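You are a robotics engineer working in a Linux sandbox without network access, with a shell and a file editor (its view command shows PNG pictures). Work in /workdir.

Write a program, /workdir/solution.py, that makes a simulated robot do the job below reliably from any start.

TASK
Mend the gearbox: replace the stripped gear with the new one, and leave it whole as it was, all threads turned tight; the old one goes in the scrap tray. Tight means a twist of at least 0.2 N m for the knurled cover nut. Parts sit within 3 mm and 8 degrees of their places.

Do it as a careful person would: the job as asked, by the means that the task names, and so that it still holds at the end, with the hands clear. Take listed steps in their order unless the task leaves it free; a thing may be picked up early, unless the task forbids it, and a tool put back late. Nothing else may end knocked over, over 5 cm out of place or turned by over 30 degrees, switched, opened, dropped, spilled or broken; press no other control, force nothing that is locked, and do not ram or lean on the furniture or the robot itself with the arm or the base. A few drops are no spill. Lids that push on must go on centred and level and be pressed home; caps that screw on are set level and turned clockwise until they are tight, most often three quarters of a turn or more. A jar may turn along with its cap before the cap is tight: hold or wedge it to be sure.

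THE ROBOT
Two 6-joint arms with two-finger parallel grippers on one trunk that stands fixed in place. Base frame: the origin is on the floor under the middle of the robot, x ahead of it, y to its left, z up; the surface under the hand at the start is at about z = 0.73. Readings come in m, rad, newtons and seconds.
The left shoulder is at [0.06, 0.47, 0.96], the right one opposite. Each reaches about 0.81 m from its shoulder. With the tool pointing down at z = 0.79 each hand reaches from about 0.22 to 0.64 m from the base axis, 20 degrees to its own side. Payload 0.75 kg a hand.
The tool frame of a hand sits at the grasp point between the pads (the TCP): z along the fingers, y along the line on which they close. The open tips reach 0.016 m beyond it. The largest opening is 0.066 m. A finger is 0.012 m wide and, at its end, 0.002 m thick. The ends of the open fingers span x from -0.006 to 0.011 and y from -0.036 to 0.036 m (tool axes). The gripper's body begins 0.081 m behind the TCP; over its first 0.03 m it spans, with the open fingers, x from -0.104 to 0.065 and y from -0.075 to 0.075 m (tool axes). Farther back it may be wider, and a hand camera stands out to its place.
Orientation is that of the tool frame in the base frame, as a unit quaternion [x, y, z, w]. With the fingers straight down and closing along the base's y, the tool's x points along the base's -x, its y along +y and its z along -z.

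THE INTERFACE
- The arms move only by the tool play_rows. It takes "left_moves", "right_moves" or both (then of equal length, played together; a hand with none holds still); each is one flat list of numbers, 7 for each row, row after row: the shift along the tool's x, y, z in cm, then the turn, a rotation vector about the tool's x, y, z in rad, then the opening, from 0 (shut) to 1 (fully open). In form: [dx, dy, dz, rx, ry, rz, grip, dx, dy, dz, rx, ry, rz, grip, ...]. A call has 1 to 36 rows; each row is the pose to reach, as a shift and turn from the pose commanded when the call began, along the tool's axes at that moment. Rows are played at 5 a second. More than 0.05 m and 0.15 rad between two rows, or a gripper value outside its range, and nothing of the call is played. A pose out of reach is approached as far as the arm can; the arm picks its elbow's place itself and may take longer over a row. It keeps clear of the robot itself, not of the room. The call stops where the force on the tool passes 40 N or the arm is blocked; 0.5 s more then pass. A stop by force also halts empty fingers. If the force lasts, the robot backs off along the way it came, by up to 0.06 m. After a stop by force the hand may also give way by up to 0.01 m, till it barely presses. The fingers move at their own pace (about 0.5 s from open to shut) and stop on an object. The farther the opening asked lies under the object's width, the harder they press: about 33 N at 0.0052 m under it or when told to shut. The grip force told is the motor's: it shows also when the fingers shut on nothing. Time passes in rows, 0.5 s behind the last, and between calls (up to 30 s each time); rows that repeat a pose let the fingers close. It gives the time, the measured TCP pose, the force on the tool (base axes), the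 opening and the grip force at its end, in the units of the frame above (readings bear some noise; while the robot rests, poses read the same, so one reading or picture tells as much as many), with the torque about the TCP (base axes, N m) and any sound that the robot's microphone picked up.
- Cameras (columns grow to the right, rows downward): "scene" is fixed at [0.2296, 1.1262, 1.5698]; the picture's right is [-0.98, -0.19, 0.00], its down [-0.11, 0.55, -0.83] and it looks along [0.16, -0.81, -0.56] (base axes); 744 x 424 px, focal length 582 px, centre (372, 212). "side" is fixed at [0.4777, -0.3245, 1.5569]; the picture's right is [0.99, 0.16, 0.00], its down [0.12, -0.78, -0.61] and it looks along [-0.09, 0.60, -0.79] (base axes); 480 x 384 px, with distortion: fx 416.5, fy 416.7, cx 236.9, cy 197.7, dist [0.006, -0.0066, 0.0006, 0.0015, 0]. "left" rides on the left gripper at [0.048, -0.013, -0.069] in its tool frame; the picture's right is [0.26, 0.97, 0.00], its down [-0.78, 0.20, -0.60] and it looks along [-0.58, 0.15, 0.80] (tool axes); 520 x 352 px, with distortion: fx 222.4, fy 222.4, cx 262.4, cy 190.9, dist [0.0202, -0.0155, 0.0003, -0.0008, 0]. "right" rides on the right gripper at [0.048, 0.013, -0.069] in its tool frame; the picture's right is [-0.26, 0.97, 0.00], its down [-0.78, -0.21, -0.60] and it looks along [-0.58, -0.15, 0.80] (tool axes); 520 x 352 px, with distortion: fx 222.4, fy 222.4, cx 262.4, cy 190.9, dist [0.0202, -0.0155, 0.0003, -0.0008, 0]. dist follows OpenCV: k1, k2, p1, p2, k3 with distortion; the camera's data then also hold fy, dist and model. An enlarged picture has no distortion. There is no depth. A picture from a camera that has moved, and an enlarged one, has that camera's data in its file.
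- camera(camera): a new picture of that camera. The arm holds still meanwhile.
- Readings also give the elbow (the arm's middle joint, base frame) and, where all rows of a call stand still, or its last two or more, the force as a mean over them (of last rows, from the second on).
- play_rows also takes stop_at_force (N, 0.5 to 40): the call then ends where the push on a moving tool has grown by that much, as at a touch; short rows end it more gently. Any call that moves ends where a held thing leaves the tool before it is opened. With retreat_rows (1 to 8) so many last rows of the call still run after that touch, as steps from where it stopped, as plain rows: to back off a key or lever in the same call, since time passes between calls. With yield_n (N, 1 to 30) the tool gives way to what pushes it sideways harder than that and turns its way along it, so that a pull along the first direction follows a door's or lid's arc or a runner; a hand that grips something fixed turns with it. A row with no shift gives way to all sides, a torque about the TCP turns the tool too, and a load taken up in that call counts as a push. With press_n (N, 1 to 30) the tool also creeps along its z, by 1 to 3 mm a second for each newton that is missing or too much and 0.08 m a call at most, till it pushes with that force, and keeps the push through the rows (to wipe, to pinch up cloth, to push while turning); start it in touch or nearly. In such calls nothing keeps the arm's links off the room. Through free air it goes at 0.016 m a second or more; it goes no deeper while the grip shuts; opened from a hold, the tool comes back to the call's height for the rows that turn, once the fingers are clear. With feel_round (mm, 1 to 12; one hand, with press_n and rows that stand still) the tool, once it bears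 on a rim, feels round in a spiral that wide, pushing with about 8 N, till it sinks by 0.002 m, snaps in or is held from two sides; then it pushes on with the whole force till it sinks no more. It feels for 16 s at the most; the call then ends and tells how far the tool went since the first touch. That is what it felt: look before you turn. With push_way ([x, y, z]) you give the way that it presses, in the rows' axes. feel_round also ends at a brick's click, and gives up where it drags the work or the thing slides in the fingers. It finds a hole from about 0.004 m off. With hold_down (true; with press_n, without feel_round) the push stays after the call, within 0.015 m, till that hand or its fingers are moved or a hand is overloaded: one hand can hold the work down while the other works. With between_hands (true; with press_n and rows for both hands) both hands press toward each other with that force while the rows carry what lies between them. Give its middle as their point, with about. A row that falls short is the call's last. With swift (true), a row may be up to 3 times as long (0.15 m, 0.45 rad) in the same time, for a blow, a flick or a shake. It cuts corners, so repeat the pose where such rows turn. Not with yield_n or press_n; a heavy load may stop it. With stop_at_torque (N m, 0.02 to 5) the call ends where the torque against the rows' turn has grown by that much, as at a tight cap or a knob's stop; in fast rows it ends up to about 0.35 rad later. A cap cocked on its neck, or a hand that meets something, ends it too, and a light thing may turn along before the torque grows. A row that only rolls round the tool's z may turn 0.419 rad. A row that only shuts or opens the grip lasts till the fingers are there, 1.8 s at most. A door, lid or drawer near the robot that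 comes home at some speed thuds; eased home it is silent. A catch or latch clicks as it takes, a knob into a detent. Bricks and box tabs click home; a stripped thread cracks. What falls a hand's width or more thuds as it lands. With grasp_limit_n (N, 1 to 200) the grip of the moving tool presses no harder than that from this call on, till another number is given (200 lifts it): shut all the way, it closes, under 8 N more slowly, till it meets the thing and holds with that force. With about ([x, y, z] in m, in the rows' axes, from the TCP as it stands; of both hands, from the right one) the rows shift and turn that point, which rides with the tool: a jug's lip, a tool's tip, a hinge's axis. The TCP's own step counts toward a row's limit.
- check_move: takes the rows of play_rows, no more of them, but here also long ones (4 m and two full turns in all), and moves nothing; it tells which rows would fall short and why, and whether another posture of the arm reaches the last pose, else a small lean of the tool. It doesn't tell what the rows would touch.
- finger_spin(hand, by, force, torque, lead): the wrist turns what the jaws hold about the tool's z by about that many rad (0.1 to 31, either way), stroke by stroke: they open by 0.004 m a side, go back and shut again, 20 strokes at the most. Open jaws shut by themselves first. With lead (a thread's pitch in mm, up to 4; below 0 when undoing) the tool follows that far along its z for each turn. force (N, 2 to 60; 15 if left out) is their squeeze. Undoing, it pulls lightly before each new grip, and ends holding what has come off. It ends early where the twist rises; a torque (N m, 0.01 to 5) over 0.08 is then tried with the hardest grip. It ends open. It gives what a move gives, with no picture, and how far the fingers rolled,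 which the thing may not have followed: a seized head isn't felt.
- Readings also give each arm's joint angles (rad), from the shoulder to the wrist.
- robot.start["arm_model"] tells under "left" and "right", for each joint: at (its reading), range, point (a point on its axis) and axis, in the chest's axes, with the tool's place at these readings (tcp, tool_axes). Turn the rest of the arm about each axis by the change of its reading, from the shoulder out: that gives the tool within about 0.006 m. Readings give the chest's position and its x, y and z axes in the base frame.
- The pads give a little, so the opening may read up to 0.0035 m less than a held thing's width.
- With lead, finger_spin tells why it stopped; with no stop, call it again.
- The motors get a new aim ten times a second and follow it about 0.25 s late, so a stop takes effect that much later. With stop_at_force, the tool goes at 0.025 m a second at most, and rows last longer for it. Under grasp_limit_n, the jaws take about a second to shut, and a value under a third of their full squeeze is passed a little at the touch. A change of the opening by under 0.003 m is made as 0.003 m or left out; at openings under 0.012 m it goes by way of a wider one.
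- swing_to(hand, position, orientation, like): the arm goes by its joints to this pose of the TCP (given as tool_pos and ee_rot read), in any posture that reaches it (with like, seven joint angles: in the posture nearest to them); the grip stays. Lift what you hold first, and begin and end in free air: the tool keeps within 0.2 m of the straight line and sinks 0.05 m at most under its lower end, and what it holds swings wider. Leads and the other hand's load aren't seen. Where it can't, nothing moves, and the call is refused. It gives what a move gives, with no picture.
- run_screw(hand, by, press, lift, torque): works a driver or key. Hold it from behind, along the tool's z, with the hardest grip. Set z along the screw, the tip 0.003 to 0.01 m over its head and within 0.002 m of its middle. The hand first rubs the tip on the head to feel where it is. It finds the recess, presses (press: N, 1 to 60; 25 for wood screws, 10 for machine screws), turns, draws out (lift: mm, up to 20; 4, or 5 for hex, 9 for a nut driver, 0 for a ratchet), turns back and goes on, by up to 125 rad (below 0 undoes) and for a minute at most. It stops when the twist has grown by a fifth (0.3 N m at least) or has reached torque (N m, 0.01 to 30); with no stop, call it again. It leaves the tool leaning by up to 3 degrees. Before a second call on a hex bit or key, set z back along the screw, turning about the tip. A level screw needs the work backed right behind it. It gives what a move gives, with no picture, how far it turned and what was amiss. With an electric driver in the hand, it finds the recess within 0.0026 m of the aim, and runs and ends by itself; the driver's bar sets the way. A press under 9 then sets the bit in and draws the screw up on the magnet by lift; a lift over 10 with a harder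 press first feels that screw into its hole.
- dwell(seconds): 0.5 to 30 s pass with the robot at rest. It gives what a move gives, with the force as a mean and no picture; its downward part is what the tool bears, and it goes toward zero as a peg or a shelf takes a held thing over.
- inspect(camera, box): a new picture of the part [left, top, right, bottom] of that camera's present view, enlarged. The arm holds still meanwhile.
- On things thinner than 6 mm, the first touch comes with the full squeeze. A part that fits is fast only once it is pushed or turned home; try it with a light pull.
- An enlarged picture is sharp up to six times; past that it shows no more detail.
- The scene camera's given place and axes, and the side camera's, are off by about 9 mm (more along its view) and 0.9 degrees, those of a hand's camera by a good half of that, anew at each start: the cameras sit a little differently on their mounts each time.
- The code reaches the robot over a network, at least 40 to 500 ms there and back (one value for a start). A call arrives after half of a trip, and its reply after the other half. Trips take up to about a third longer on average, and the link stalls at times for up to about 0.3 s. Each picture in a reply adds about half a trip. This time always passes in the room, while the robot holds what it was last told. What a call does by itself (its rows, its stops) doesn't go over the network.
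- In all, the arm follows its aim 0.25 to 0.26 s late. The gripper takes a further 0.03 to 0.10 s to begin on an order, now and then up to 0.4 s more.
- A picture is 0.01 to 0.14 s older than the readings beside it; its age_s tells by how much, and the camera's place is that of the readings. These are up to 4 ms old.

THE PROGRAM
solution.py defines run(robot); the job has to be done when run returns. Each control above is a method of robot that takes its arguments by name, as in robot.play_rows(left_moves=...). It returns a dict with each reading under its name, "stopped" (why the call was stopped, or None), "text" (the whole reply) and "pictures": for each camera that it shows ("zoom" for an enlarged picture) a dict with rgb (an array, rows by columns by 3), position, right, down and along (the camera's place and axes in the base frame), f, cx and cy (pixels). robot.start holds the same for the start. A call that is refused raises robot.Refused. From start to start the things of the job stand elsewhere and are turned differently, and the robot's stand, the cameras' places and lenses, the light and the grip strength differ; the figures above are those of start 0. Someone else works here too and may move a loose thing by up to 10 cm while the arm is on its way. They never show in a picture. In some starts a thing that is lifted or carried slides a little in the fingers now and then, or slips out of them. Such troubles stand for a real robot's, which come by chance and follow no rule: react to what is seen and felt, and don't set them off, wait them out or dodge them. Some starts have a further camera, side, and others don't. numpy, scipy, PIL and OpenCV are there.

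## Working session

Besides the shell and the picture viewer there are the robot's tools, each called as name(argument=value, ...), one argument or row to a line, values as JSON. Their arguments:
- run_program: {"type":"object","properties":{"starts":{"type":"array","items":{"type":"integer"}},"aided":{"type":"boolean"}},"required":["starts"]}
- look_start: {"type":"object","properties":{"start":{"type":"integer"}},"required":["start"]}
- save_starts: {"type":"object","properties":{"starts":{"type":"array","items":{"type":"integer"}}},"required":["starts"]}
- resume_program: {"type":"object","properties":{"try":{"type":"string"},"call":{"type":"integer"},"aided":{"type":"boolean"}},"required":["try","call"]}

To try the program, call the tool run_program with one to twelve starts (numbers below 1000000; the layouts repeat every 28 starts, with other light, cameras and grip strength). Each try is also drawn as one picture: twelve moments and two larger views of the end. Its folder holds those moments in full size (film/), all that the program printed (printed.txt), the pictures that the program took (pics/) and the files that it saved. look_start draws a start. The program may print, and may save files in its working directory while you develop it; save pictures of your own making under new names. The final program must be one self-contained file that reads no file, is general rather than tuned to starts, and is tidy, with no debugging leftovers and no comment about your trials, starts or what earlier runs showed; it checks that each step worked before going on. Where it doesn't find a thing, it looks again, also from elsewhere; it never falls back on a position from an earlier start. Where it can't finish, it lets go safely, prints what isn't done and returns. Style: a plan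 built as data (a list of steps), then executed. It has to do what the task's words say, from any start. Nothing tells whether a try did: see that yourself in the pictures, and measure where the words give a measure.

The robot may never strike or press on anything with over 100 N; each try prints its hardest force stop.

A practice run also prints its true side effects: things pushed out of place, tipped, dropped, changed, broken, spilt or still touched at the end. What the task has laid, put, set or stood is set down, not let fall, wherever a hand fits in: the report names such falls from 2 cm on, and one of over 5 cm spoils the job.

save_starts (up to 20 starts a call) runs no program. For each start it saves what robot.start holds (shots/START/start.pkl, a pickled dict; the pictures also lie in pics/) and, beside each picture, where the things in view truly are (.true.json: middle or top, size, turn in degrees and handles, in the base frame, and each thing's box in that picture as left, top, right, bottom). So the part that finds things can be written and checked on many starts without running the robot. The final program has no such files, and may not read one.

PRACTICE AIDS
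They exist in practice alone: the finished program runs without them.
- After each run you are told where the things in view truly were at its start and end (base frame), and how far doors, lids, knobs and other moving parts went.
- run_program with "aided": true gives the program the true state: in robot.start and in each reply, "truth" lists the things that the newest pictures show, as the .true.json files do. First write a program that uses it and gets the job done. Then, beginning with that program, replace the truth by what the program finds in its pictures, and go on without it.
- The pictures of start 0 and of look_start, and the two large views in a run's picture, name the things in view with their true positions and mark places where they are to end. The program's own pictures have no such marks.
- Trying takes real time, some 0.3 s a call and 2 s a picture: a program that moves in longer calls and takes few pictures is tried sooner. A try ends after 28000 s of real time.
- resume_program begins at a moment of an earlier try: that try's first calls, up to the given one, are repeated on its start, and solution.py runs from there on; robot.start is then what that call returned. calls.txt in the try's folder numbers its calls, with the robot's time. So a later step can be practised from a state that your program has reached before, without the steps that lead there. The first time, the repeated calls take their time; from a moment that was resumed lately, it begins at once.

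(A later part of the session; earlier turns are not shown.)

```bash
cd /workdir && cat src/h_route.py src/i_job.py
```

```text
# ---------------------------------------------------------------- choosing hands, grasps and resting places

RELAY_COST = 4.0
GRIPPER_RIM = np.array([(65, 0, -100), (30, 80, -100), (30, -80, -100), (-25, 80, -100), (-25, -80, -100)]) * MM


class Planner(Bench):
    """Weighs the ways to bring a part to a place: with one hand, or by way of a free spot on the board."""

    def goal(self, part, place):
        return raised(self.tray.pose, TRAY_FLOOR) if place == 'tray' else self.on_shaft(part, part.seat)

    def strain(self, hand, part, place, poses, grasps):
        """How awkward it is to hold the part at each pose, in each of its spins, with each grasp."""
        tools = poses[:, None, None] @ part.spins[:, None] @ grasps
        shape, tools = tools.shape[:3], tools.reshape(-1, 4, 4)
        lifted = tools.copy()
        lifted[:, 2, 3] = BOARD_Z + 0.14
        (low, roll, bend), (high, _, _) = hand.slack(tools), hand.slack(lifted)
        slack, cost = np.minimum(low, high), np.full(len(tools), np.inf)
        ahead = (tools[:, 0, :3] @ GRIPPER_RIM.T).min(1) + tools[:, 0, 3] - TRUNK_FRONT
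        k = np.nonzero((slack > 0.010) & (np.abs(roll) < 2.6) & (bend > 0.4) & (ahead > -0.005))[0]
        tools, half = tools[k], part.width / 2 + 6
        hull = np.array([(x, side * y, z) for side in (-1, 1) for x, y, z in (
            (3, half + 2, 16), (12, half + 16, -16), (-12, half + 16, -16), (27, half + 36, -48), (-25, half + 33, -48),
            (70, 35, -55), (65, 75, -81), (-20, 75, -81), (-60, 35, -81), (-104, 75, -81), (-104, 25, -81))]) * MM
        points = hull @ tools[:, :3, :3].transpose(0, 2, 1) + tools[:, None, :3, 3]
        around = self.obstacles([part, self.housing if place in ON_HOUSING else self.tray if place == 'tray' else None])
        room = np.min([thing.distance(points) for thing in around], 0)
        clash = 10 * (room == 0).sum(1) + np.where(points[:, hull[:, 2] < 0, 2].min(1) < BOARD_Z + 5 * MM, np.inf, 0)
        slant = np.arccos(np.clip(-tools[:, 2, 2], -1, 1)) / (10 * DEG)
        cramp = 30 * np.maximum(0.06 - slack[k], 0) + 2 * np.maximum(0.7 - bend[k], 0) + 0.02 / (room.min(1) + 1e-3)
        cost[k] = slant + 0.15 * np.abs(roll[k]) + cramp + clash + 200 * np.maximum(0.02 - ahead[k], 0)
        if place in ON_HOUSING:
            cost[k] += 2 * slant + part.round * np.abs(tools[:, :3, 0] @ self.housing.pose[:3, 0])
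        return cost.reshape(shape)

    def spots(self, part):
        """The poses in which the part can rest on the board, and how cramped each is."""
        radius = part.size[1] / 2 * MM
        span = (part.size[0] - part.size[1]) / 2 * MM
        poses = np.array([self.board.pose @ flat(x, y, 0, yaw) for x in np.arange(-0.28, 0.281, 0.02)
                          for y in np.arange(-0.12, 0.101, 0.02) for yaw in np.arange(1 if part.round else 6) * np.pi / 6])
        points = poses[:, None, :3, 3] + np.linspace(-span, span, 5)[:, None] * poses[:, None, :3, 0]
        local = apply(inv(self.board.pose), points)[..., :2]
        inside = (np.array(self.board.size[:2]) * MM / 2 - np.abs(local)).min((1, 2))
        room = np.min([thing.distance(points).min(1) - 0.015 * (thing is self.housing)
                       for thing in self.obstacles([part])] + [inside], 0) - radius
        room[poses[:, 0, 3] < NEAREST] = 0
        way = np.linalg.norm(poses[:, :2, 3] - part.pose[:2, 3], axis=1)
        costs = 100 * np.maximum(0.04 - room, 0) + 2 * way + 12 * np.maximum(local[..., 1].max(1) - 0.04, 0)
        costs += 30 * np.maximum(NEAREST + span - poses[:, 0, 3], 0)
        return poses[room > 0.012], costs[room > 0.012]

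    def onward(self, hand, part, place, grasps):
        """For each grasp of this hand: the cost of getting the part to place, and where to put it down first."""
        def least(hand, place, poses, grasps):
            return self.strain(hand, part, place, poses, grasps).min(1)

        direct, goal = np.full(len(grasps), np.inf), self.goal(part, place)[None]
        if place != 'board' and not part.askew:
            direct = least(hand, place, goal, grasps)[0]
        spots, costs = self.spots(part)
        if not len(spots):
            return direct, [None] * len(grasps)
        if part.askew:
            spots, costs = self.tipping(part, spots, costs)
        elif place == 'board':
            costs = costs + 5 * np.maximum(0.15 - np.abs(spots[:, 1, 3]), 0)
        else:
            costs = costs + RELAY_COST + np.min([(least(other, 'board', spots, part.grasps)
                                                  + least(other, place, goal, part.grasps)).min(1) for other in self.hands], 0)
        costs = costs[:, None] + least(hand, 'board', spots, grasps)
        stops = [spots[k] if cost < alone else None for k, cost, alone in zip(costs.argmin(0), costs.min(0), direct)]
        return np.minimum(direct, costs.min(0)), stops

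    def tipping(self, part, spots, costs):
        """The poses over these spots for an askew gear, and their costs.

        Left leaning, it falls onto its foot. Left upturned, it has to be tipped over by a second, slanting grasp.
        """
        spin = inv(part.wheel @ slanted(tilt(part.pose))) @ part.pose
        frames = np.concatenate([spots @ flat(yaw=k * 30 * DEG) for k in range(12)])
        leaning, upturned = (frames @ slanted(angle) @ flat(yaw=heading(spin)) for angle in (LEANING, UPTURNED))
        second = np.min([sum(self.strain(hand, part, 'board', poses, part.grasps[-1:]) for poses in (upturned, leaning))
                         for hand in self.hands], 0).ravel()
        return np.concatenate([leaning, upturned]), np.tile(costs, 24) + np.r_[np.zeros(len(frames)), RELAY_COST + second]

    def best_grasp(self, part, place):
        """The hand that is to take the part to place, and its tool's pose in the part's frame."""
        choices = []
        for hand in self.hands:
            taking = self.strain(hand, part, part.place, part.pose[None], part.grasps)[0]
            if np.isfinite(taking).any():
                costs = taking + self.onward(hand, part, place, part.grasps)[0]
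                spin, k = np.unravel_index(costs.argmin(), costs.shape)
                choices.append((costs[spin, k], hand, part.spins[spin] @ part.grasps[k]))
        cost, hand, grasp = min(choices, key=lambda choice: choice[0], default=(np.inf, None, None))
        if not np.isfinite(cost):
            raise Trouble(f'no hand can bring the {part.name} to its place')
        return hand, grasp

    def best_stop(self, hand, place):
        """Where the hand is to put its load on its way to place: the kind of place, and the load's pose."""
        part = hand.load
        grasp = inv(part.grip)[None]
        (cost,), (stop,) = self.onward(hand, part, place, grasp)
        if not np.isfinite(cost):
            if place == 'board':
                raise Trouble(f'there is no room for the {part.name}')
            return self.best_stop(hand, 'board')
        place, T = (place, self.goal(part, place)) if stop is None else ('board', stop)
        return place, T @ part.spins[self.strain(hand, part, place, T[None], grasp).argmin()]


# ---------------------------------------------------------------- the work

STROKE = 5.1
TIGHT_NM = 0.30


class Job(Planner):
    """The steps of the job. Each one checks its own result, and can be begun again after trouble."""

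    def get_ready(self, side):
        hand = next(hand for hand in self.hands if hand.side == side)
        hand.jaws(OPEN)
        try:
            hand.calibrate()
        except Trouble:
            hand.go(hand.home @ flat(yaw=hand.q[5] / 2 + 0.5))
            raise

    def survey(self):
        self.missing |= {thing for thing in (self.housing, self.tray, self.parts['new gear']) if thing.pose is None}
        if self.missing:
            self.search()
        self.find_board()
        for thing in (self.parts['new gear'], self.tray):
            self.look_closer(thing)

    def bring(self, name, place):
        part = self.parts[name]
        for _ in range(6):
            if part.place == place:
                return
            if part.place != 'hand':
                self.pick(part, *self.best_grasp(part, place))
            hand = self.holder
            stop, T = self.best_stop(hand, place)
            if stop == 'seat':
                self.mount(hand, T)
            else:
                self.set_down(hand, stop, T)
        if part.place != place:
            raise Trouble(f'the {name} does not get to its place')

    # ------------------------------------------------ taking and putting

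    def pick(self, part, hand, grasp):
        mounted = part.place in ON_HOUSING
        R = (part.pose @ grasp)[:3, :3]

        def grasp_now():
            return part.pose @ flat(yaw=part.round * heading(inv(part.pose) @ pose(R) @ inv(grasp))) @ grasp

        hand.jaws(OPEN)
        self.travel(hand, raised(grasp_now(), 48))
        self.expect(hand, self.housing if mounted else part)
        self.travel(hand, raised(grasp_now(), 48))
        hand.jaws(part.width + 11)
        hand.go(raised(grasp_now(), 13), 0.02)
        self.expect(hand, part, 4 * MM)
        T = grasp_now()
        hand.settle(raised(T, 7))
        hand.settle(T, free=False)
        if hand.tool[2, 3] > T[2, 3] + 3 * MM:
            raise Trouble(f'something keeps the fingers from the {part.name}')
        self.close_on(hand, part, part.squeeze)
        self.lift(hand, part, part.gates[0] + 6 - self.height(part.pose) if mounted else 20)

    def close_on(self, hand, part, force):
        hand.jaws(0, force)
        if not part.width - 4 < hand.gap < part.width + 2:
            raise Trouble(f'the fingers did not get the {part.name}')

    def lift(self, hand, part, rise):
        """Lift what the fingers have closed on, by rise (mm)."""
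        start = part.pose
        hand.load, part.place, part.grip = part, 'hand', inv(hand.tool) @ part.pose
        for height in np.linspace(0, rise, int(np.ceil(rise / 15)) + 1)[1:]:
            if hand.carry(raised(start, height), 0.006, free=False) < -12:
                self.let_go(hand, None)
                raise Trouble(f'the {part.name} does not come off')
        hand.check_load()

    def let_go(self, hand, place):
        part = hand.load
        hand.go(hand.tool, free=False)
        hand.load, part.place = None, place
        hand.jaws(part.width + 11)
        hand.go(raised(hand.tool, 40), 0.012, free=False)
        hand.jaws(OPEN)

    def set_down(self, hand, place, T):
        part = hand.load
        if place == 'tray':
            self.travel(hand, hand.within_reach(raised(T, 70) @ inv(part.grip) @ flat(-0.02, 0.03 * hand.outward)))
            self.expect(hand, self.tray)
            T = flat(*self.goal(part, place)[:3, 3], heading(T))
        self.travel(hand, raised(T, 36 if place == 'tray' else 20) @ inv(part.grip))
        hand.check_load()
        for height in (10, 3, -1, -4, -7, -10):
            if hand.carry(raised(T, height), 0.005, free=height > 5) > (9 if height > 5 else 4) or hand.push > 3:
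                break
        if not -7.5 * MM < part.pose[2, 3] - T[2, 3] < 12 * MM:
            if place == 'board':
                self.unknown.append(Thing('something', (70, 70, 30), pose=T))
            raise Trouble(f'the {part.name} finds no rest at the height of the {place}')
        self.let_go(hand, None if part.askew else place)
        if not part.askew:
            part.pose = flat(*part.pose[:2, 3], T[2, 3], heading(part.pose))
            self.expect(hand, part, 8 * MM)
        elif not self.find_tumbled(part):
            raise Trouble(f'the {part.name} has rolled away')

    def mesh(self, hand, part):
        """The turn on its shaft at which a gear's teeth fall between those of its neighbour."""
        neighbour, offset = (self.pinion, 0) if part.slot == 'middle' else (self.parts['new gear'], 7.5 * DEG)
        guess = self.housing.pose @ flat((part.shaft - SHAFT_X) * MM, 0, 37 * MM)
        T = hand.sight(neighbour, [guess], 1.5 * MM, 0.7 * MM, 0.01)
        neighbour.pose = T if T is not None else guess if neighbour.pose is None else neighbour.pose
        return 7.5 * DEG - (heading(inv(self.housing.pose) @ neighbour.pose) + offset) / 2

    def mount(self, hand, T):
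        """Put the load on its shaft, turned about as in T, and lower it to its seat."""
        part, tip = hand.load, hand.load.gates[0]
        yaw = heading(inv(self.housing.pose) @ T)
        over = self.on_shaft(part, MIDDLE_TIP + 18, yaw) @ inv(part.grip)
        self.travel(hand, hand.within_reach(over @ flat(x=0.025 if part.clear else -0.025)))
        self.expect(hand, self.housing)
        if TEETH_TOP in part.gates:
            yaw += wrap(self.mesh(hand, part) - yaw, 15 * DEG)
        for _ in range(4):
            hand.carry(self.on_shaft(part, max(tip + 12, MIDDLE_TIP + 7), yaw))
            hand.check_load()
            self.expect(hand, self.housing, 2 * MM)
            hand.settle(self.on_shaft(part, tip + 4, yaw) @ inv(part.grip))
            for nudge in (0, 4, -4, 7.5, 2, -2, 6, -6):
                home = self.lower(hand, self.on_shaft(part, 0, yaw + nudge * DEG))
                if home or abs(self.height(part.pose) - TEETH_TOP) > 4:
                    break
                hand.carry(raised(part.pose, 5), free=False)
            if home:
                self.let_go(hand, 'seat')
                if not self.find_on_shaft(hand, part) or part.place != 'seat':
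                    raise Trouble(f'the {part.name} is not on its seat')
                return
            hand.carry(levelled(raised(part.pose, tip + 6 - self.height(part.pose))), 0.006, free=False)
        raise Trouble(f'the {part.name} does not go down its shaft')

    def lower(self, hand, foot):
        """Lower the load along the upright through foot; tells whether it got to its seat."""
        part = hand.load
        for gate in (gate for gate in part.gates if gate < self.height(part.pose) + 2):
            while self.height(part.pose) > gate + 8:
                caught = hand.carry(raised(foot, max(gate + 3, self.height(part.pose) - 10)), 0.005, free=False) > 5
                if caught and not self.get_below(hand, foot, self.height(part.pose) - 1.8, (1.5, 2.5)):
                    return False
            if not self.get_below(hand, foot, gate - 1.8, (0, 0) if gate == TEETH_TOP else (0, 2.5, 3.5)):
                return False
        return self.get_below(hand, foot, part.seat + 1.5, (0, 0, 1.5))

    def get_below(self, hand, foot, height, circles):
        """Press the load down lightly till it is below this height (mm), circling by each radius (mm) in turn."""
        part = hand.load
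        for k, radius in enumerate(circles):
            T = raised(foot, height - 2 - k)
            if radius:
                hand.circle(flat(*0.6 * (T - part.pose)[:2, 3]) @ T @ inv(part.grip), radius * MM)
            else:
                hand.carry(T, 0.005, free=False)
            if self.height(part.pose) < height:
                return True
        return False

    # ------------------------------------------------ the nut

    def go_to_nut(self):
        """Bring a hand over the nut, and find where its roll axis truly runs."""
        nut = self.parts['nut']
        hand = self.over_housing(nut)
        self.expect(hand, self.housing)
        hand.go(pose(down(heading(hand.tool) + np.pi), self.on_shaft(nut, 125)[:3, 3]))
        start, sightings = hand.q[5], []
        for roll in (2, -2, 0):
            hand.roll_to(roll)
            if self.see(hand, self.housing, 5 * MM):
                sightings.append((hand.read, inv(hand.tool) @ self.housing.pose))
        if len(sightings) == 3:
            hand.true_up(sightings)
        hand.roll_to(start)
        if not self.find_on_shaft(hand, nut):
            raise Trouble('the nut is not on its shaft')
        hand.jaws(nut.width + 11)
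        hand.go(self.nut_grasp(hand, 0, 12), 0.01)
        return hand

    def nut_grasp(self, hand, along, above=0):
        """The tool's pose that has the nut this far (mm) along the pads."""
        point = raised(self.parts['nut'].pose, 22 + above)[:3, 3]
        return pose(down(heading(hand.tool) + np.pi), point) @ flat(x=-along * MM)

    def wind_back(self, hand, roll):
        """Open the fingers, turn the last joint to roll, and tell how high (mm) the nut stands."""
        nut = self.parts['nut']
        hand.jaws(nut.width + 11)
        if aside(hand.tool, nut.pose) > 4 * MM:
            hand.go(raised(hand.tool, 12), 0.01, free=False)
            hand.go(self.nut_grasp(hand, 0, 12), 0.01)
        hand.roll_to(roll)
        T = hand.sight(nut, [levelled(nut.pose)], 4 * MM, 1 * MM, 0.005)
        if T is None:
            raise Trouble('the nut is not where it was')
        nut.pose = levelled(T)
        return self.height(T)

    def grip_nut(self, hand, force, along=1.0):
        """Close the fingers on the nut, which centres it between them; gives the tool's pose then."""
        nut = self.parts['nut']
        hand.settle(self.nut_grasp(hand, along))
        self.close_on(hand, nut, force)
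        nut.pose = flat(*-(inv(hand.tool) @ nut.pose)[1, 3] * hand.tool[:3, 1]) @ nut.pose
        return hand.tool

    def turn_nut(self, hand, angle, force, pace=0.142, **options):
        start = self.grip_nut(hand, force)
        return hand.twist(self.parts['nut'].pose, start, angle, pace, **options)

    def is_off(self, hand):
        """Whether the nut in the fingers stands clear of the thread."""
        nut = self.parts['nut']
        self.expect(hand, self.housing, 4 * MM)
        T = hand.sight(nut, [raised(nut.pose, rise) for rise in (-1, 1, 3, 5)], 4 * MM, 1.5 * MM, 0.05)
        if T is None or self.height(T) < nut.seat + 1.5:
            return False
        nut.pose = T
        return True

    def take_nut(self, hand):
        nut = self.parts['nut']
        self.close_on(hand, nut, nut.squeeze)
        self.lift(hand, nut, 12)

    def unscrew(self):
        """Undo the nut, and lift it off without letting go of it once it is loose."""
        nut = self.parts['nut']
        if nut.place not in ON_HOUSING:
            return
        hand = self.go_to_nut()
        for stroke in range(16):
            height = self.wind_back(hand, -STROKE / 2)
            self.turn_nut(hand, -STROKE, 8 if stroke else HARDEST)
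            if height > nut.seat - 1.8:
                start = hand.tool
                hand.go(raised(start, 5), 0.004, free=False)
                if self.is_off(hand):
                    return self.take_nut(hand)
                hand.go(start, 0.004, free=False)
        raise Trouble('the nut does not come off')

    def tighten(self):
        nut = self.parts['nut']
        self.bring('nut', 'seat')
        hand, heights = self.go_to_nut(), [np.inf] * 4
        for _ in range(20):
            height = self.wind_back(hand, STROKE / 2)
            heights.append(height)
            if height > max(heights[-5] - 0.8, NUT_HOME + 2):
                self.unscrew()
                raise Trouble('the nut does not run down its thread')
            if height > NUT_HOME + 2:
                loose = height > nut.seat - 0.8
                self.turn_nut(hand, STROKE, 8, bear=4.5 if loose else 2.5)
                if loose and self.is_off(hand):
                    self.take_nut(hand)
                    raise Trouble('the nut did not take the thread')
            elif self.turn_nut(hand, 2.5, HARDEST, 0.07, stop_at_torque=0.15)['stopped'] and self.pull_tight(hand):
                hand.jaws(nut.width + 11)
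                hand.go(raised(hand.tool, 10), 0.012)
                if self.find_on_shaft(self.over_housing(nut), nut) and self.height(nut.pose) < NUT_HOME + 1.5:
                    return
                raise Trouble('the nut is tight before it is down')
        raise Trouble('the nut does not get tight')

    def pull_tight(self, hand):
        """Turn the nut on in small steps, pressing the housing down so that it does not turn along.

        Tells whether the twist, less the wrist's friction, got high enough.
        """
        nut, step = self.parts['nut'], 0.045

        def twists(start, count, press):
            bear = 2.5 if press else 0
            for k in range(count):
                reply = hand.twist(nut.pose, nut.pose @ flat(yaw=-k * step) @ inv(nut.pose) @ start, step, step, bear)
                if press and hand.push < press:
                    bear = min(bear + 1.5, 9)
                yield reply[hand.side + '_ft_torque'][2]

        for along, press in ((3.5, 5), (5, 8)):
            self.wind_back(hand, 0.6)
            friction, felt, held = np.mean(list(twists(hand.tool, 4, 0))), [], 0
            for twist in twists(self.grip_nut(hand, HARDEST, along), 18, press):
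                felt.append(twist - friction)
                held = max(held, sum(felt[-3:]) / 3)
                if held > TIGHT_NM or (len(felt) > 5 and held < 0.08):
                    break
            P('felt', np.round(friction, 2), np.round(felt, 2))
            if not 0.08 < held < TIGHT_NM:
                break
        return held > TIGHT_NM - 0.05

    # ------------------------------------------------ after trouble, and at the end

    def free_fingers(self):
        """Make sure of the load, and open fingers that are shut on anything else."""
        for hand in self.hands:
            if hand.load:
                hand.jaws(0, hand.load.squeeze)
                if hand.gap < hand.load.width - 5:
                    hand.load.place, hand.load = None, None
            if not hand.load and hand.opening == 0:
                hand.jaws(min(OPEN, max(hand.gap + 11, 25)))
                hand.go(raised(hand.tool, 30), 0.012, free=False)

    def recover(self):
        """Find again what got lost or was moved."""
        self.free_fingers()
        if self.missing:
            self.put_aside()
        for part in self.parts.values():
            if part.pose is not None and (part.place is None or part in self.missing):
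                self.missing.discard(part)
                part.place, part.askew = None, False
                if not self.find_dropped(part):
                    self.missing.add(part)
        if self.missing:
            self.search()

    def put_aside(self):
        if self.holder:
            self.set_down(self.holder, *self.best_stop(self.holder, 'board'))

    def withdraw(self):
        self.free_fingers()
        self.put_aside()
        for hand in sorted(self.hands, key=lambda hand: hand.tool[2, 3]):
            self.cross(hand, hand.home)
            hand.jaws(OPEN)


PLAN = [
    ('check the left camera', Job.get_ready, 'left'),
    ('check the right camera', Job.get_ready, 'right'),
    ('find the things', Job.survey),
    ('unscrew the nut', Job.unscrew),
    ('lay the nut aside', Job.bring, 'nut', 'board'),
    ('lay the cover aside', Job.bring, 'cover', 'board'),
    ('find the output gear', Job.tell_ends_apart),
    ('lay the output gear aside', Job.bring, 'output gear', 'board'),
    ('put the stripped gear in the scrap tray', Job.bring, 'stripped gear', 'tray'),
    ('fit the new gear', Job.bring, 'new gear', 'seat'),
    ('fit the output gear', Job.bring, 'output gear', 'seat'),
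    ('fit the cover', Job.bring, 'cover', 'seat'),
    ('fit the nut', Job.bring, 'nut', 'seat'),
    ('turn the nut tight', Job.tighten),
    ('take the hands clear', Job.withdraw),
]


def attempt(job, step, arguments, tries=8):
    """Do a step, making good what went wrong before each new try; gives the last trouble if all fail."""
    last = None
    for _ in range(tries):
        try:
            if last:
                job.recover()
            step(job, *arguments)
            return None
        except Trouble as trouble:
            last = trouble
            print(f'Trouble: {trouble}')
    return last


def execute(job, first=0):
    for k, (what, step, *arguments) in enumerate(PLAN):
        if k < first: continue
        STEP(job, k, what)
        trouble = attempt(job, step, arguments)
        if trouble:
            print(f'Gave up ({trouble}). Not done: ' + '; '.join(later[0] for later in PLAN[k:-1]))
            job.missing.clear()
            attempt(job, Job.withdraw, (), tries=2)
            return
    print('The gearbox is mended.')
```

```bash
cd /workdir && cat src/e_arm.py src/d_view.py
```

```text
# ---------------------------------------------------------------- the arms

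JOINTS = [0, 1, 3, 4, 5, 6]
OPEN = 66
HARDEST = 200
SAG_PER_REACH = np.array([0, 50, 28, 0, 0, 0]) * 1e-3
PLAY_PER_REACH = np.array([0, 25, 0, 0, 0, 0]) * 1e-3


class Arm:
    """Moves one arm by its readings, allowing for the sag and the friction of its joints."""

    def __init__(self, robot, side):
        self.robot, self.side = robot, side
        self.outward = 1 if side == 'left' else -1
        self.mirror = np.array([self.outward, 1, 1, self.outward, 1, self.outward])
        model, chest = robot.start['arm_model'][side], np.array(robot.start['chest position'])
        self.zero, self.limits = np.array(model['at'])[JOINTS] * self.mirror, np.array(model['range'])[JOINTS]
        self.pivots = np.array(model['point'])[JOINTS] + chest
        self.axes = np.array(model['axis'])[JOINTS] * self.mirror[:, None]
        self.axes /= np.linalg.norm(self.axes, axis=1)[:, None]
        self.rest = pose(Rotation.from_matrix(np.array(model['tool_axes']).T).as_matrix(), model['tcp'] + chest)
        self.stretch = np.linalg.norm(np.diff(self.pivots[[1, 2, 4]], axis=0), axis=1).sum()
        self.length = np.linalg.norm(self.rest[:3, 3] - self.pivots[4])
        self.sag, self.play = np.zeros(6), np.array([2, 2.5, 5, 1.5, 2.5, 2]) * 1e-3
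        self.variance = np.tile(np.diag([5e-3, 1e-3]) ** 2, (6, 1, 1))
        self.opening = 1.0
        self.note(robot.start)
        self.aim = self.aim_for(self.q)

    def forward(self, q):
        """The tool's pose at these joint angles, and its Jacobian."""
        T, axes, pivots = np.eye(4), [], []
        for axis, pivot, angle in zip(self.axes, self.pivots, q - self.zero):
            axes.append(T[:3, :3] @ axis)
            pivots.append(apply(T, pivot))
            R = turn(axis * angle)
            T = T @ pose(R, pivot - R @ pivot)
        T = T @ self.rest
        return T, np.c_[np.cross(axes, T[:3, 3] - pivots), axes].T

    def solve(self, goal, q):
        """The joint angles nearest to q that reach goal, or None."""
        q = np.array(q)
        for _ in range(40):
            T, J = self.forward(q)
            miss = np.r_[goal[:3, 3] - T[:3, 3], turn_vector(goal[:3, :3] @ T[:3, :3].T)]
            if np.abs(miss).max() < 1e-6:
                return q
            step = np.linalg.solve(J.T @ J + 1e-7 * np.eye(6), J.T @ miss)
            q += step * min(1, 0.4 / np.abs(step).max())
        return None

    def posture(self, goal):
        """Joint angles for goal with the elbow up and clear of the joints' limits, or None."""
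        wrist = goal[:3, 3] - self.length * goal[:3, 2] - self.pivots[1]
        waist, span = -np.arctan2(wrist[1], wrist[0]), np.linalg.norm(wrist)
        if span > self.stretch - 1.5 * MM:
            return None
        bend = np.arccos(span / self.stretch)
        shoulder, elbow = np.arccos(wrist[2] / span) - bend - 0.2, 2 * bend + 0.2
        q = self.solve(goal, [waist, shoulder, elbow, 0, np.pi - shoulder - elbow, wrap(waist + heading(goal) + np.pi)])
        if q is None:
            return None
        q[5] = wrap(q[5])
        inside = (q > self.limits[:, 0] + 0.08).all() and (q < self.limits[:, 1] - 0.08).all()
        return q if inside and q[4] > 0.25 else None

    def lag(self, q, way=0):
        """How far each joint stays behind its aim when it comes to q from this way (1, -1, or 0 at rest)."""
        levers = self.forward(q)[1][2]
        return self.sag + SAG_PER_REACH * levers + way * (self.play + PLAY_PER_REACH * np.abs(levers))

    def aim_for(self, q, way=0):
        return self.forward(q + self.lag(q, way))[0]

    def note(self, reply):
        q = np.array(reply[self.side + '_joint angles'])[JOINTS] * self.mirror
        T, J = self.forward(q)
        self.q = q + np.linalg.pinv(J[:3]) @ (reply[self.side + '_tool_pos'] - T[:3, 3])
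        self.read = self.forward(self.q)[0]
        self.gap, self.push = reply[self.side + '_grip_width'] / MM, reply[self.side + '_force'][2]

    def send(self, aims, **options):
        """Play these poses as rows. Falling short is trouble, but for a torque asked for, or a row that only grips."""
        for first in range(0, len(aims), 36):
            rows = []
            for T in aims[first:first + 36]:
                step = inv(self.aim) @ T
                rows += [*100 * step[:3, 3], *turn_vector(step[:3, :3]), self.opening]
            try:
                reply = self.robot.play_rows(**{self.side + '_moves': [float(x) for x in rows]}, **options)
            except self.robot.Refused as refusal:
                raise Trouble(f'a move was refused: {refusal}')
            self.aim = T
            self.note(reply)
            if reply['stopped'] or any('out of reach' in key for key in reply):
                self.aim = self.read
                self.variance[:, 0, 0] += 8e-3 ** 2
                if 'torque' not in reply['stopped'] if reply['stopped'] else len(aims) > 1:
                    raise Trouble(f"the {self.side} hand stopped: {reply['stopped'] or 'out of reach'}")
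                break
        return reply

    def learn(self, goal, way, travel):
        """Update each joint's sag and play from how far it stayed behind its goal."""
        for j, miss in enumerate(goal - self.q):
            self.variance[j] += np.diag([5e-4 + 0.01 * min(travel, 0.2), 1e-4]) ** 2
            if way[j]:
                h = np.array([1, way[j]])
                gain = self.variance[j] @ h / (h @ self.variance[j] @ h + 2.5e-3 ** 2)
                self.sag[j] += gain[0] * miss
                self.play[j] = max(0, self.play[j] + gain[1] * miss)
                self.variance[j] -= np.outer(gain, h @ self.variance[j])

    def follow(self, path, free):
        """Go through these joint angles; free tells that nothing is touched on the way."""
        start, stuck, way, aims = self.q, self.q, np.zeros(6), []
        for q in path:
            moves = np.abs(q - stuck) > 3e-4
            way, stuck = np.where(moves, np.sign(q - stuck), way), np.where(moves, q, stuck)
            if not aims:
                aims.append(self.aim_for(start, 0.8 * way))
            aims.append(self.aim_for(q, way))
        self.send(aims + [aims[-1], aims[-1], self.aim_for(path[-1])])
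        if free:
            self.learn(path[-1], way, np.abs(self.q - start).max())

    def glide(self, goal, step, free):
        """Go to goal in a straight line, by step (m) a row at most."""
        end = self.posture(goal)
        if end is None:
            raise Trouble(f'the {self.side} hand cannot reach {np.round(goal[:3, 3], 3)}')
        swing = max(apart(self.read, goal)[1], np.abs(end - self.q).max())
        count = int(np.ceil(max(2, 1.5 * apart(self.read, goal)[0] / step, 1.5 * swing / 0.11)))
        path = []
        for t in np.arange(1, count + 1) / count:
            t = t * t * (3 - 2 * t)
            q = self.q + t * (end - self.q)
            on_line = self.solve(pose(self.forward(q)[0][:3, :3], (1 - t) * self.read[:3, 3] + t * goal[:3, 3]), q)
            path.append(q if on_line is None else on_line)
        self.follow(path, free)

    def roll_to(self, angle):
        """Turn the last joint alone."""
        count = int(np.ceil(abs(angle - self.q[5]) / 0.41))
        turns = np.linspace(0, self.q[5] - angle, count + 1)
        self.send([self.aim @ flat(yaw=a) for a in [*turns[1:], turns[-1]]])

    def jaws(self, gap, force=HARDEST):
        if gap == 0 or self.opening != gap / OPEN:
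            self.opening = gap / OPEN
            self.send([self.aim], grasp_limit_n=force)


class Hand(Arm):
    """An arm with its camera, which shows how far the fingers truly are from where they are read."""

    def __init__(self, robot, side):
        self.load = None
        super().__init__(robot, side)
        self.home = pose(down(0), (0.28, 0.42 * self.outward, 1.05))
        self.lens = robot.start['pictures'][side]
        self.mount = inv(self.read) @ camera_pose(self.lens)
        self.lean, self.rise, self.flange = np.eye(3), 0.0, np.eye(4)
        self.levelled_at = None

    @property
    def tool(self):
        return pose(self.lean @ self.read[:3, :3], self.read[:3, 3] + self.rise * UP) @ self.flange

    @property
    def eye(self):
        return self.tool @ self.mount

    def as_read(self, T):
        T = T @ inv(self.flange)
        return pose(self.lean.T @ T[:3, :3], T[:3, 3] - self.rise * UP)

    def note(self, reply):
        super().note(reply)
        if self.load:
            self.load.pose = self.tool @ self.load.grip

    def slack(self, tools):
        """For many poses at once: how far the arm stays short of its full stretch, its roll, and its wrist's bend."""
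        wrists = tools[:, :3, 3] - self.length * tools[:, :3, 2] @ self.lean - self.pivots[1]
        rolls = np.arctan2(-tools[:, 0, 1], tools[:, 1, 1]) - np.arctan2(wrists[:, 1], wrists[:, 0])
        spans, outward = np.linalg.norm(wrists, axis=1), wrists[:, :2] / np.linalg.norm(wrists[:, :2], axis=1)[:, None]
        forearms = np.arccos(wrists[:, 2] / spans) + np.arccos(np.minimum(spans / self.stretch, 1))
        bends = np.pi - forearms - np.arcsin((tools[:, :2, 2] * outward).sum(1))
        return self.stretch - spans, wrap(rolls), bends

    def within_reach(self, T):
        """T, drawn toward the shoulder as far as is needed to reach it well."""
        inward = (self.pivots[1] - T[:3, 3]) * (1, 1, 0)
        poses = np.array([flat(*inward * share) @ T for share in np.arange(0, 0.5, 0.01)])
        return poses[np.argmax(self.slack(poses)[0] > 6 * MM)]

    def go(self, T, step=0.04, free=True):
        self.glide(self.as_read(T), step, free)
        if self.load and self.gap < self.load.width - 5:
            raise Trouble(f'the {self.load.name} slipped out of the fingers')

    def carry(self, T, step=0.01, free=True):
        """Bring the load to T; tells by how much (mm) it stayed higher."""
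        self.go(T @ inv(self.load.grip), step, free)
        return (self.load.pose[2, 3] - T[2, 3]) / MM

    def settle(self, T, free=True):
        """Go to T again and again till the tool comes to rest near enough to it."""
        for within in np.linspace(0.7, 1.3, 8) * MM:
            if aside(T, self.tool) < within and apart(T, self.tool)[0] < 2 * within and apart(T, self.tool)[1] < DEG:
                return
            self.go(T, 0.005, free)

    def along(self, tools):
        """The joint angles that lead through these poses, each near the one before."""
        path = [self.q]
        for T in tools:
            path.append(self.solve(self.as_read(T), path[-1]))
            if path[-1] is None:
                raise Trouble(f'the {self.side} hand cannot reach {np.round(T[:3, 3], 3)}')
        return path[1:]

    def circle(self, T, radius):
        """Spiral out from T to this radius, and come back."""
        t = np.arange(1, 33) / 32
        shifts = radius * np.minimum(np.minimum(t / 0.6, 1), 8 * (1 - t)) * np.exp(6j * np.pi * t)
        self.follow(self.along(flat(shift.real, shift.imag) @ T for shift in shifts), free=False)

    def twist(self, centre, start, angle, pace, bear=2.5, **options):
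        """From start, screw clockwise round the upright through centre, aiming lower by bear (mm) to keep it pressed."""
        count = int(np.ceil(abs(angle) / pace))
        path = self.along(centre @ flat(z=-(a / (2 * np.pi) * PITCH + bear) * MM, yaw=-a) @ inv(centre) @ start
                          for a in np.arange(1, count + 1) * angle / count)
        return self.send([self.aim_for(q) for q in path + path[-1:] * (count < 36)], **options)

    def picture(self, points, eye):
        """The part of the camera's view that holds these points, enlarged; all of it for no points."""
        size = np.array(self.lens['rgb'].shape[1::-1])
        low, high = 0 * size, size
        if points is not None:
            local = apply(inv(eye), points)
            pixels = (self.lens['cx'], self.lens['cy']) + self.lens['f'] * local[:, :2] / np.maximum(local[:, 2:], 0.01)
            low, high = np.clip(pixels.min(0), 0, size), np.clip(pixels.max(0), 0, size)
        half = size / 2 * np.clip(((high - low) / size).max(), 0.2, 1)
        middle = np.clip((low + high) / 2, half, size - half)
        box = [int(round(x)) for x in (*middle - half, *middle + half)]
        return View(self.robot.inspect(camera=self.side, box=box)['pictures']['zoom'], eye)

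    def calibrate(self):
        """Find the camera's true place on the gripper from the fingers in its picture."""
        shape, mount = finger_shape(self.gap), self.mount
        towards = mount[:3, 3] / np.linalg.norm(mount[:3, 3])
        for span, reach, depths in ((0.07, 0.025, range(-21, 22, 3)), (0.046, 0.002, (0, -2, 2))):
            view = self.picture([(0, y, 0.012) for y in (-span, span)], mount)
            guesses = [flat(*towards * d * MM) for d in sorted(depths, key=abs)]
            T, quality = view.locate(shape, guesses, reach, (0.01, 0.01, 0.01, 0.01), keep=8)
            DBG('fingers', self, view, shape, T, quality)
            mount = inv(T) @ mount
        if quality < 0.65:
            raise Trouble(f'the {self.side} camera does not show its fingers clearly')
        self.mount = mount

    def view(self, points=None, margin=0.0, of_load=False):
        """A view of these points, less what the fingers and their load hide."""
        if points is not None:
            points = np.vstack([points + (x, y, 0) for x in (-margin, margin) for y in (-margin, margin)])
        view = self.picture(points, self.eye)
        for side in (-1, 1):
            for hull in FINGER_HULLS:
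                view.block(apply(self.tool, (np.array(hull) + (0, self.gap / 2, 0)) * (MM, side * MM, MM)))
        if self.load and not of_load:
            edges = apply(self.load.pose, self.load.shape.points)
            for piece in edges[:, None] if self.load.clear else [edges]:
                view.block(piece)
        return view

    def sight(self, thing, guesses, reach, rise, lean, turns=None, margin=0.0):
        """Fit a thing within reach (m) of one of the guesses; it may be off by rise in height and by lean in tilt."""
        view = self.view(apply(guesses[0], thing.shape.points), reach + 3 * MM, thing is self.load)
        if thing.silhouette:
            view.trace_only(thing.cues[0].colour)
        starts = [guess @ flat(yaw=a) for guess in guesses for a in (thing.turns if turns is None else turns)]
        doubt = (reach, rise, lean, 0.1)
        T, quality = view.locate(thing.shape, starts, reach, doubt, keep=5 + len(guesses))
        for shift in thing.lookalikes if reach > 0.02 else ():
            other, merit = view.refine(thing.shape, T @ flat(shift * MM), doubt)
            if merit > quality + 0.04:
                T, quality = other, merit
        DBG(thing.name, self, view, thing.shape, T, quality)
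        return T if quality > thing.enough + margin else None

    def look(self, thing, guess, reach, turns=None):
        """Find a level thing of known height; what it shows of tilt and height is the arm's own error."""
        drift = 1 if self.levelled_at is None else np.dot(apart(self.read, self.levelled_at), (1, 0.04))
        rise, lean = min(8, 0.5 + 20 * drift) * MM, min(0.06, 0.003 + 0.08 * drift)
        veiled = self.load is not None and self.load.clear
        T = self.sight(thing, [guess], reach, rise, lean, turns, margin=-0.12 * veiled)
        if T is None or abs(T[2, 3] - guess[2, 3]) > 20 * MM or tilt(T) > 9 * DEG:
            return None
        if thing.silhouette:
            return flat(*T[:2, 3], guess[2, 3], heading(T))
        seen = inv(self.tool) @ T
        self.lean = turn(np.cross(T[:3, 2], UP)) @ self.lean
        self.rise += (guess - self.tool @ seen)[2, 3]
        self.levelled_at = self.read
        if self.load:
            self.load.pose = self.tool @ self.load.grip
        return levelled(self.tool @ seen)

    def check_load(self):
        """Measure how the load sits in the fingers."""
        part = self.load
        slid = [self.tool @ pose(turn([0, pitch * DEG, 0]), PAD + shift * MM * UP) @ flat(*-PAD) @ part.grip
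                for shift in (0, -4, 4) for pitch in (0, -10, 10, -20, 20)]
        for guesses, reach, margin in ((slid[:1], 3 * MM, 0.15), (slid, 7 * MM, -0.05)):
            T = self.sight(part, guesses, reach, 2 * MM, 0.06, margin=margin)
            if T is not None:
                part.pose, part.grip = T, inv(self.tool) @ T
                return
        raise Trouble(f'the {part.name} is not in the fingers as it should be')

    def true_up(self, sightings):
        """Fit how the fingers sit on the roll axis to views of one level thing at several rolls."""
        def errors(x):
            return pose(turn([*x[:2], 0]), [*x[2:4], 0]), turn([*x[4:], 0]) @ self.lean

        def spread(x):
            flange, lean = errors(x)
            seen = np.array([pose(lean @ read[:3, :3], read[:3, 3]) @ flange @ T for read, T in sightings])
            tops = seen[:, :3, 3] + 0.08 * seen[:, :3, 2]
            return np.r_[(tops - tops.mean(0)).ravel() / 3e-4, seen[:, :2, 2].ravel() / 3e-3,
                         x[:2] / 0.03, x[2:4] / 4e-3]

        self.flange, self.lean = errors(least_squares(spread, np.zeros(6)).x)


# ---------------------------------------------------------------- fitting edge models to a picture

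def camera_pose(picture):
    axes = np.c_[picture['right'], picture['down'], picture['along']]
    return pose(Rotation.from_matrix(axes).as_matrix(), picture['position'])


class View:
    """A picture without distortion, taken from the pose eye."""

    def __init__(self, picture, eye):
        self.rgb, self.eye, self.f = picture['rgb'], eye, picture['f']
        self.centre = np.array([picture['cx'], picture['cy']]) - 0.5
        self.size = np.array(self.rgb.shape[1::-1])
        self.blocked = np.zeros(self.rgb.shape[:2], np.uint8)
        self.trace(np.sqrt(self.rgb.astype(np.float32) + 12) * 20)

    def tint(self, colour):
        return np.log(self.rgb + np.float32(20)) @ np.float32(colour)

    def trace_only(self, colour):
        """Keep only the outlines of what has this colour."""
        self.trace(np.dstack([40 * np.clip(self.tint(colour), 0.25, 0.6)] * 3))

    def trace(self, image):
        self.image = cv2.GaussianBlur(image, (0, 0), 0.8)
        smooth = cv2.GaussianBlur(self.image, (0, 0), 0.8)
        gx, gy = cv2.Sobel(smooth, cv2.CV_32F, 1, 0) / 8, cv2.Sobel(smooth, cv2.CV_32F, 0, 1) / 8
        a, b = (gx * gx - gy * gy).mean(2), (2 * gx * gy).mean(2)
        slope, way = np.sqrt(np.hypot(a, b)), np.arctan2(b, a) / 2
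        grid = np.dstack(np.meshgrid(*map(np.arange, self.size)))
        beside = [self.sample(slope, grid + k * np.dstack([np.cos(way), np.sin(way)])) for k in (-1, 1)]
        self.noise = max(0.25, float(np.median(slope)))
        ridge = (slope >= np.maximum(*beside)) * np.clip((slope / self.noise - 1.5) / 4, 0, 1)
        self.ridges = np.dstack([ridge * np.cos(2 * way), ridge * np.sin(2 * way)]).astype(np.float32)

    @staticmethod
    def sample(image, pixels):
        return cv2.remap(image, pixels.astype(np.float32), None, cv2.INTER_LINEAR, borderMode=cv2.BORDER_REPLICATE)

    def project(self, points):
        local = apply(inv(self.eye), points)
        return self.centre + self.f * local[..., :2] / np.maximum(local[..., 2:], 1e-3)

    def block(self, points, margin=7):
        """Leave out the part of the picture that lies within the outline of these points."""
        outline = cv2.convexHull(np.clip(self.project(points), -3e3, 3e3).astype(np.int32))
        cv2.fillConvexPoly(self.blocked, outline, 1)
        cv2.polylines(self.blocked, [outline], True, 1, margin)

    def shows(self, pixels):
        return (pixels > 2).all(2) & (pixels < self.size - 3).all(2) & (self.sample(self.blocked, pixels) == 0)

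    def shown(self, shape, T):
        """The edge samples in sight: points, pixels, normals in the picture, pixels per metre, weights."""
        eye = apply(inv(T), self.eye[:3, 3])
        edges = shape.samples(eye)
        rays = eye - edges[:, :3]
        rays /= np.linalg.norm(rays, axis=1)[:, None]
        local = apply(inv(self.eye) @ T, edges[:, :3])
        pixels = self.project(apply(T, edges[:, :3]))
        good = (local[:, 2] > 0.02) & (pixels > 3).all(1) & (pixels < self.size - 4).all(1)
        good &= ~edges[:, 6:9].any(1) | ((edges[:, 6:9] * rays).sum(1) > 0.08) | (rays[:, 2] < -0.08)
        good &= np.abs((edges[:, 3:6] * rays).sum(1)) < 0.985
        k = np.nonzero(good)[0]
        k = k[self.blocked[pixels[k, 1].astype(int), pixels[k, 0].astype(int)] == 0]
        k = k[~shape.hides(edges[k, :3], eye)]
        local, ways = local[k], edges[k, 3:6] @ (self.eye[:3, :3].T @ T[:3, :3]).T
        tangents = ways[:, :2] * local[:, 2:] - local[:, :2] * ways[:, 2:]
        normals = tangents[:, ::-1] * (-1, 1) / (np.linalg.norm(tangents, axis=1)[:, None] + 1e-12)
        gains = np.c_[normals, -(normals * local[:, :2]).sum(1) / local[:, 2]] * self.f / local[:, 2:]
        return apply(T, edges[k, :3]), pixels[k], normals, gains @ self.eye[:3, :3].T, edges[k, 9]

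    def seek(self, pixels, normals, reach):
        """How far along its normal each sample's edge lies in the picture, and how clear it is."""
        steps = np.arange(-reach - 1.5, reach + 1.6, 0.5)
        tangents = normals[:, ::-1] * (1, -1)
        lanes = [self.sample(self.image, (pixels + k * tangents)[:, None] + steps[:, None] * normals[:, None])
                 for k in (-1, 0, 1)]
        profile = sum(lanes) / 3
        across = np.sqrt(((profile[:, 2:] - profile[:, :-2]) ** 2).mean(2))
        along = np.sqrt(((lanes[2] - lanes[0])[:, 2:-2] ** 2).mean(2)) / 2
        a, b, c = across[:, :-2], across[:, 1:-1], across[:, 2:]
        peak = (b >= a) & (b > c) & (along < 0.7 * b)
        offsets = np.where(peak, steps[2:-2] + 0.25 * (a - c) / np.minimum(a - 2 * b + c, -1e-6), 0)
        clarity = peak * np.clip((b / self.noise - 1.5) / 5, 0, 1)
        merit = clarity * np.sqrt(b / (b.max(1, keepdims=True) + 1e-6)) * np.exp(-0.5 * (offsets / (0.6 * reach)) ** 2)
        best = np.arange(len(pixels)), merit.argmax(1)
        return offsets[best], clarity[best]

    def refine(self, shape, T, doubt, reaches=(7, 5, 4, 3, 2, 2)):
        """The pose near T that fits best, and the share of its edges that the picture bears out.

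        doubt is how far T may be off: sideways, in height, in tilt and in yaw.
        """
        prior, stiffness = T, np.diag(np.array(doubt, float)[[0, 0, 1, 2, 2, 3]] ** -2)
        for reach in reaches:
            points, pixels, normals, gains, weights = self.shown(shape, T)
            if weights.sum() < 20:
                return T, 0.0
            offsets, clarity = self.seek(pixels, normals, reach)
            middle = apply(T, shape.middle)
            J = np.c_[gains, np.cross(points - middle, gains)]
            back = np.r_[apply(prior, shape.middle) - middle, turn_vector(prior[:3, :3] @ T[:3, :3].T)]
            x = np.zeros(6)
            for k in range(6):
                w = 0.3 * weights * clarity / (1 + ((offsets - J @ x) / max(0.5, reach / (2 + k))) ** 2)
                x = np.linalg.solve(J.T @ (w[:, None] * J) + stiffness, J.T @ (w * offsets) + stiffness @ back)
            R = turn(x[3:])
            T = pose(R, middle - R @ middle + x[:3]) @ T
        return T, float(np.average(clarity * np.exp(-0.5 * (offsets - J @ x) ** 2), weights=weights))

    def locate(self, shape, guesses, reach, doubt, keep=6):
        """Slide each guess about on its level by up to reach (m) and refine those that match best."""
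        pixel = np.linalg.norm(apply(guesses[0], shape.middle) - self.eye[:3, 3]) / self.f
        step = max(2 * pixel, reach / 25)
        steps = np.arange(-int(reach / step) - 1, int(reach / step) + 2) * step
        shifts = np.array([(x, y, 0) for x in steps for y in steps])
        ridges = cv2.GaussianBlur(self.ridges * (self.blocked == 0)[..., None], (0, 0), step / pixel)
        matches = []
        for T in guesses:
            points, _, normals, _, weights = self.shown(shape, T)
            if weights.sum() < 20:
                continue
            k = slice(None, None, 1 + len(points) // 250)
            doubled = np.c_[normals[:, 0] ** 2 - normals[:, 1] ** 2, 2 * normals.prod(1)] * weights[:, None]
            scores = np.tensordot(self.sample(ridges, self.project(points[k] + shifts[:, None])), doubled[k])
            peaks = np.nonzero(scores >= cv2.dilate(scores.reshape(len(steps), -1), np.ones((5, 5))).ravel())[0]
            matches += [(scores[i] / weights[k].sum(), flat(*shifts[i]) @ T)
                        for i in peaks[np.argsort(-scores[peaks])[:2]]]
        matches.sort(key=lambda match: -match[0])
        fits = [self.refine(shape, T, doubt) for T in [guesses[0]] + [T for _, T in matches[:keep]]]
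        return max(fits, key=lambda fit: fit[1])
```

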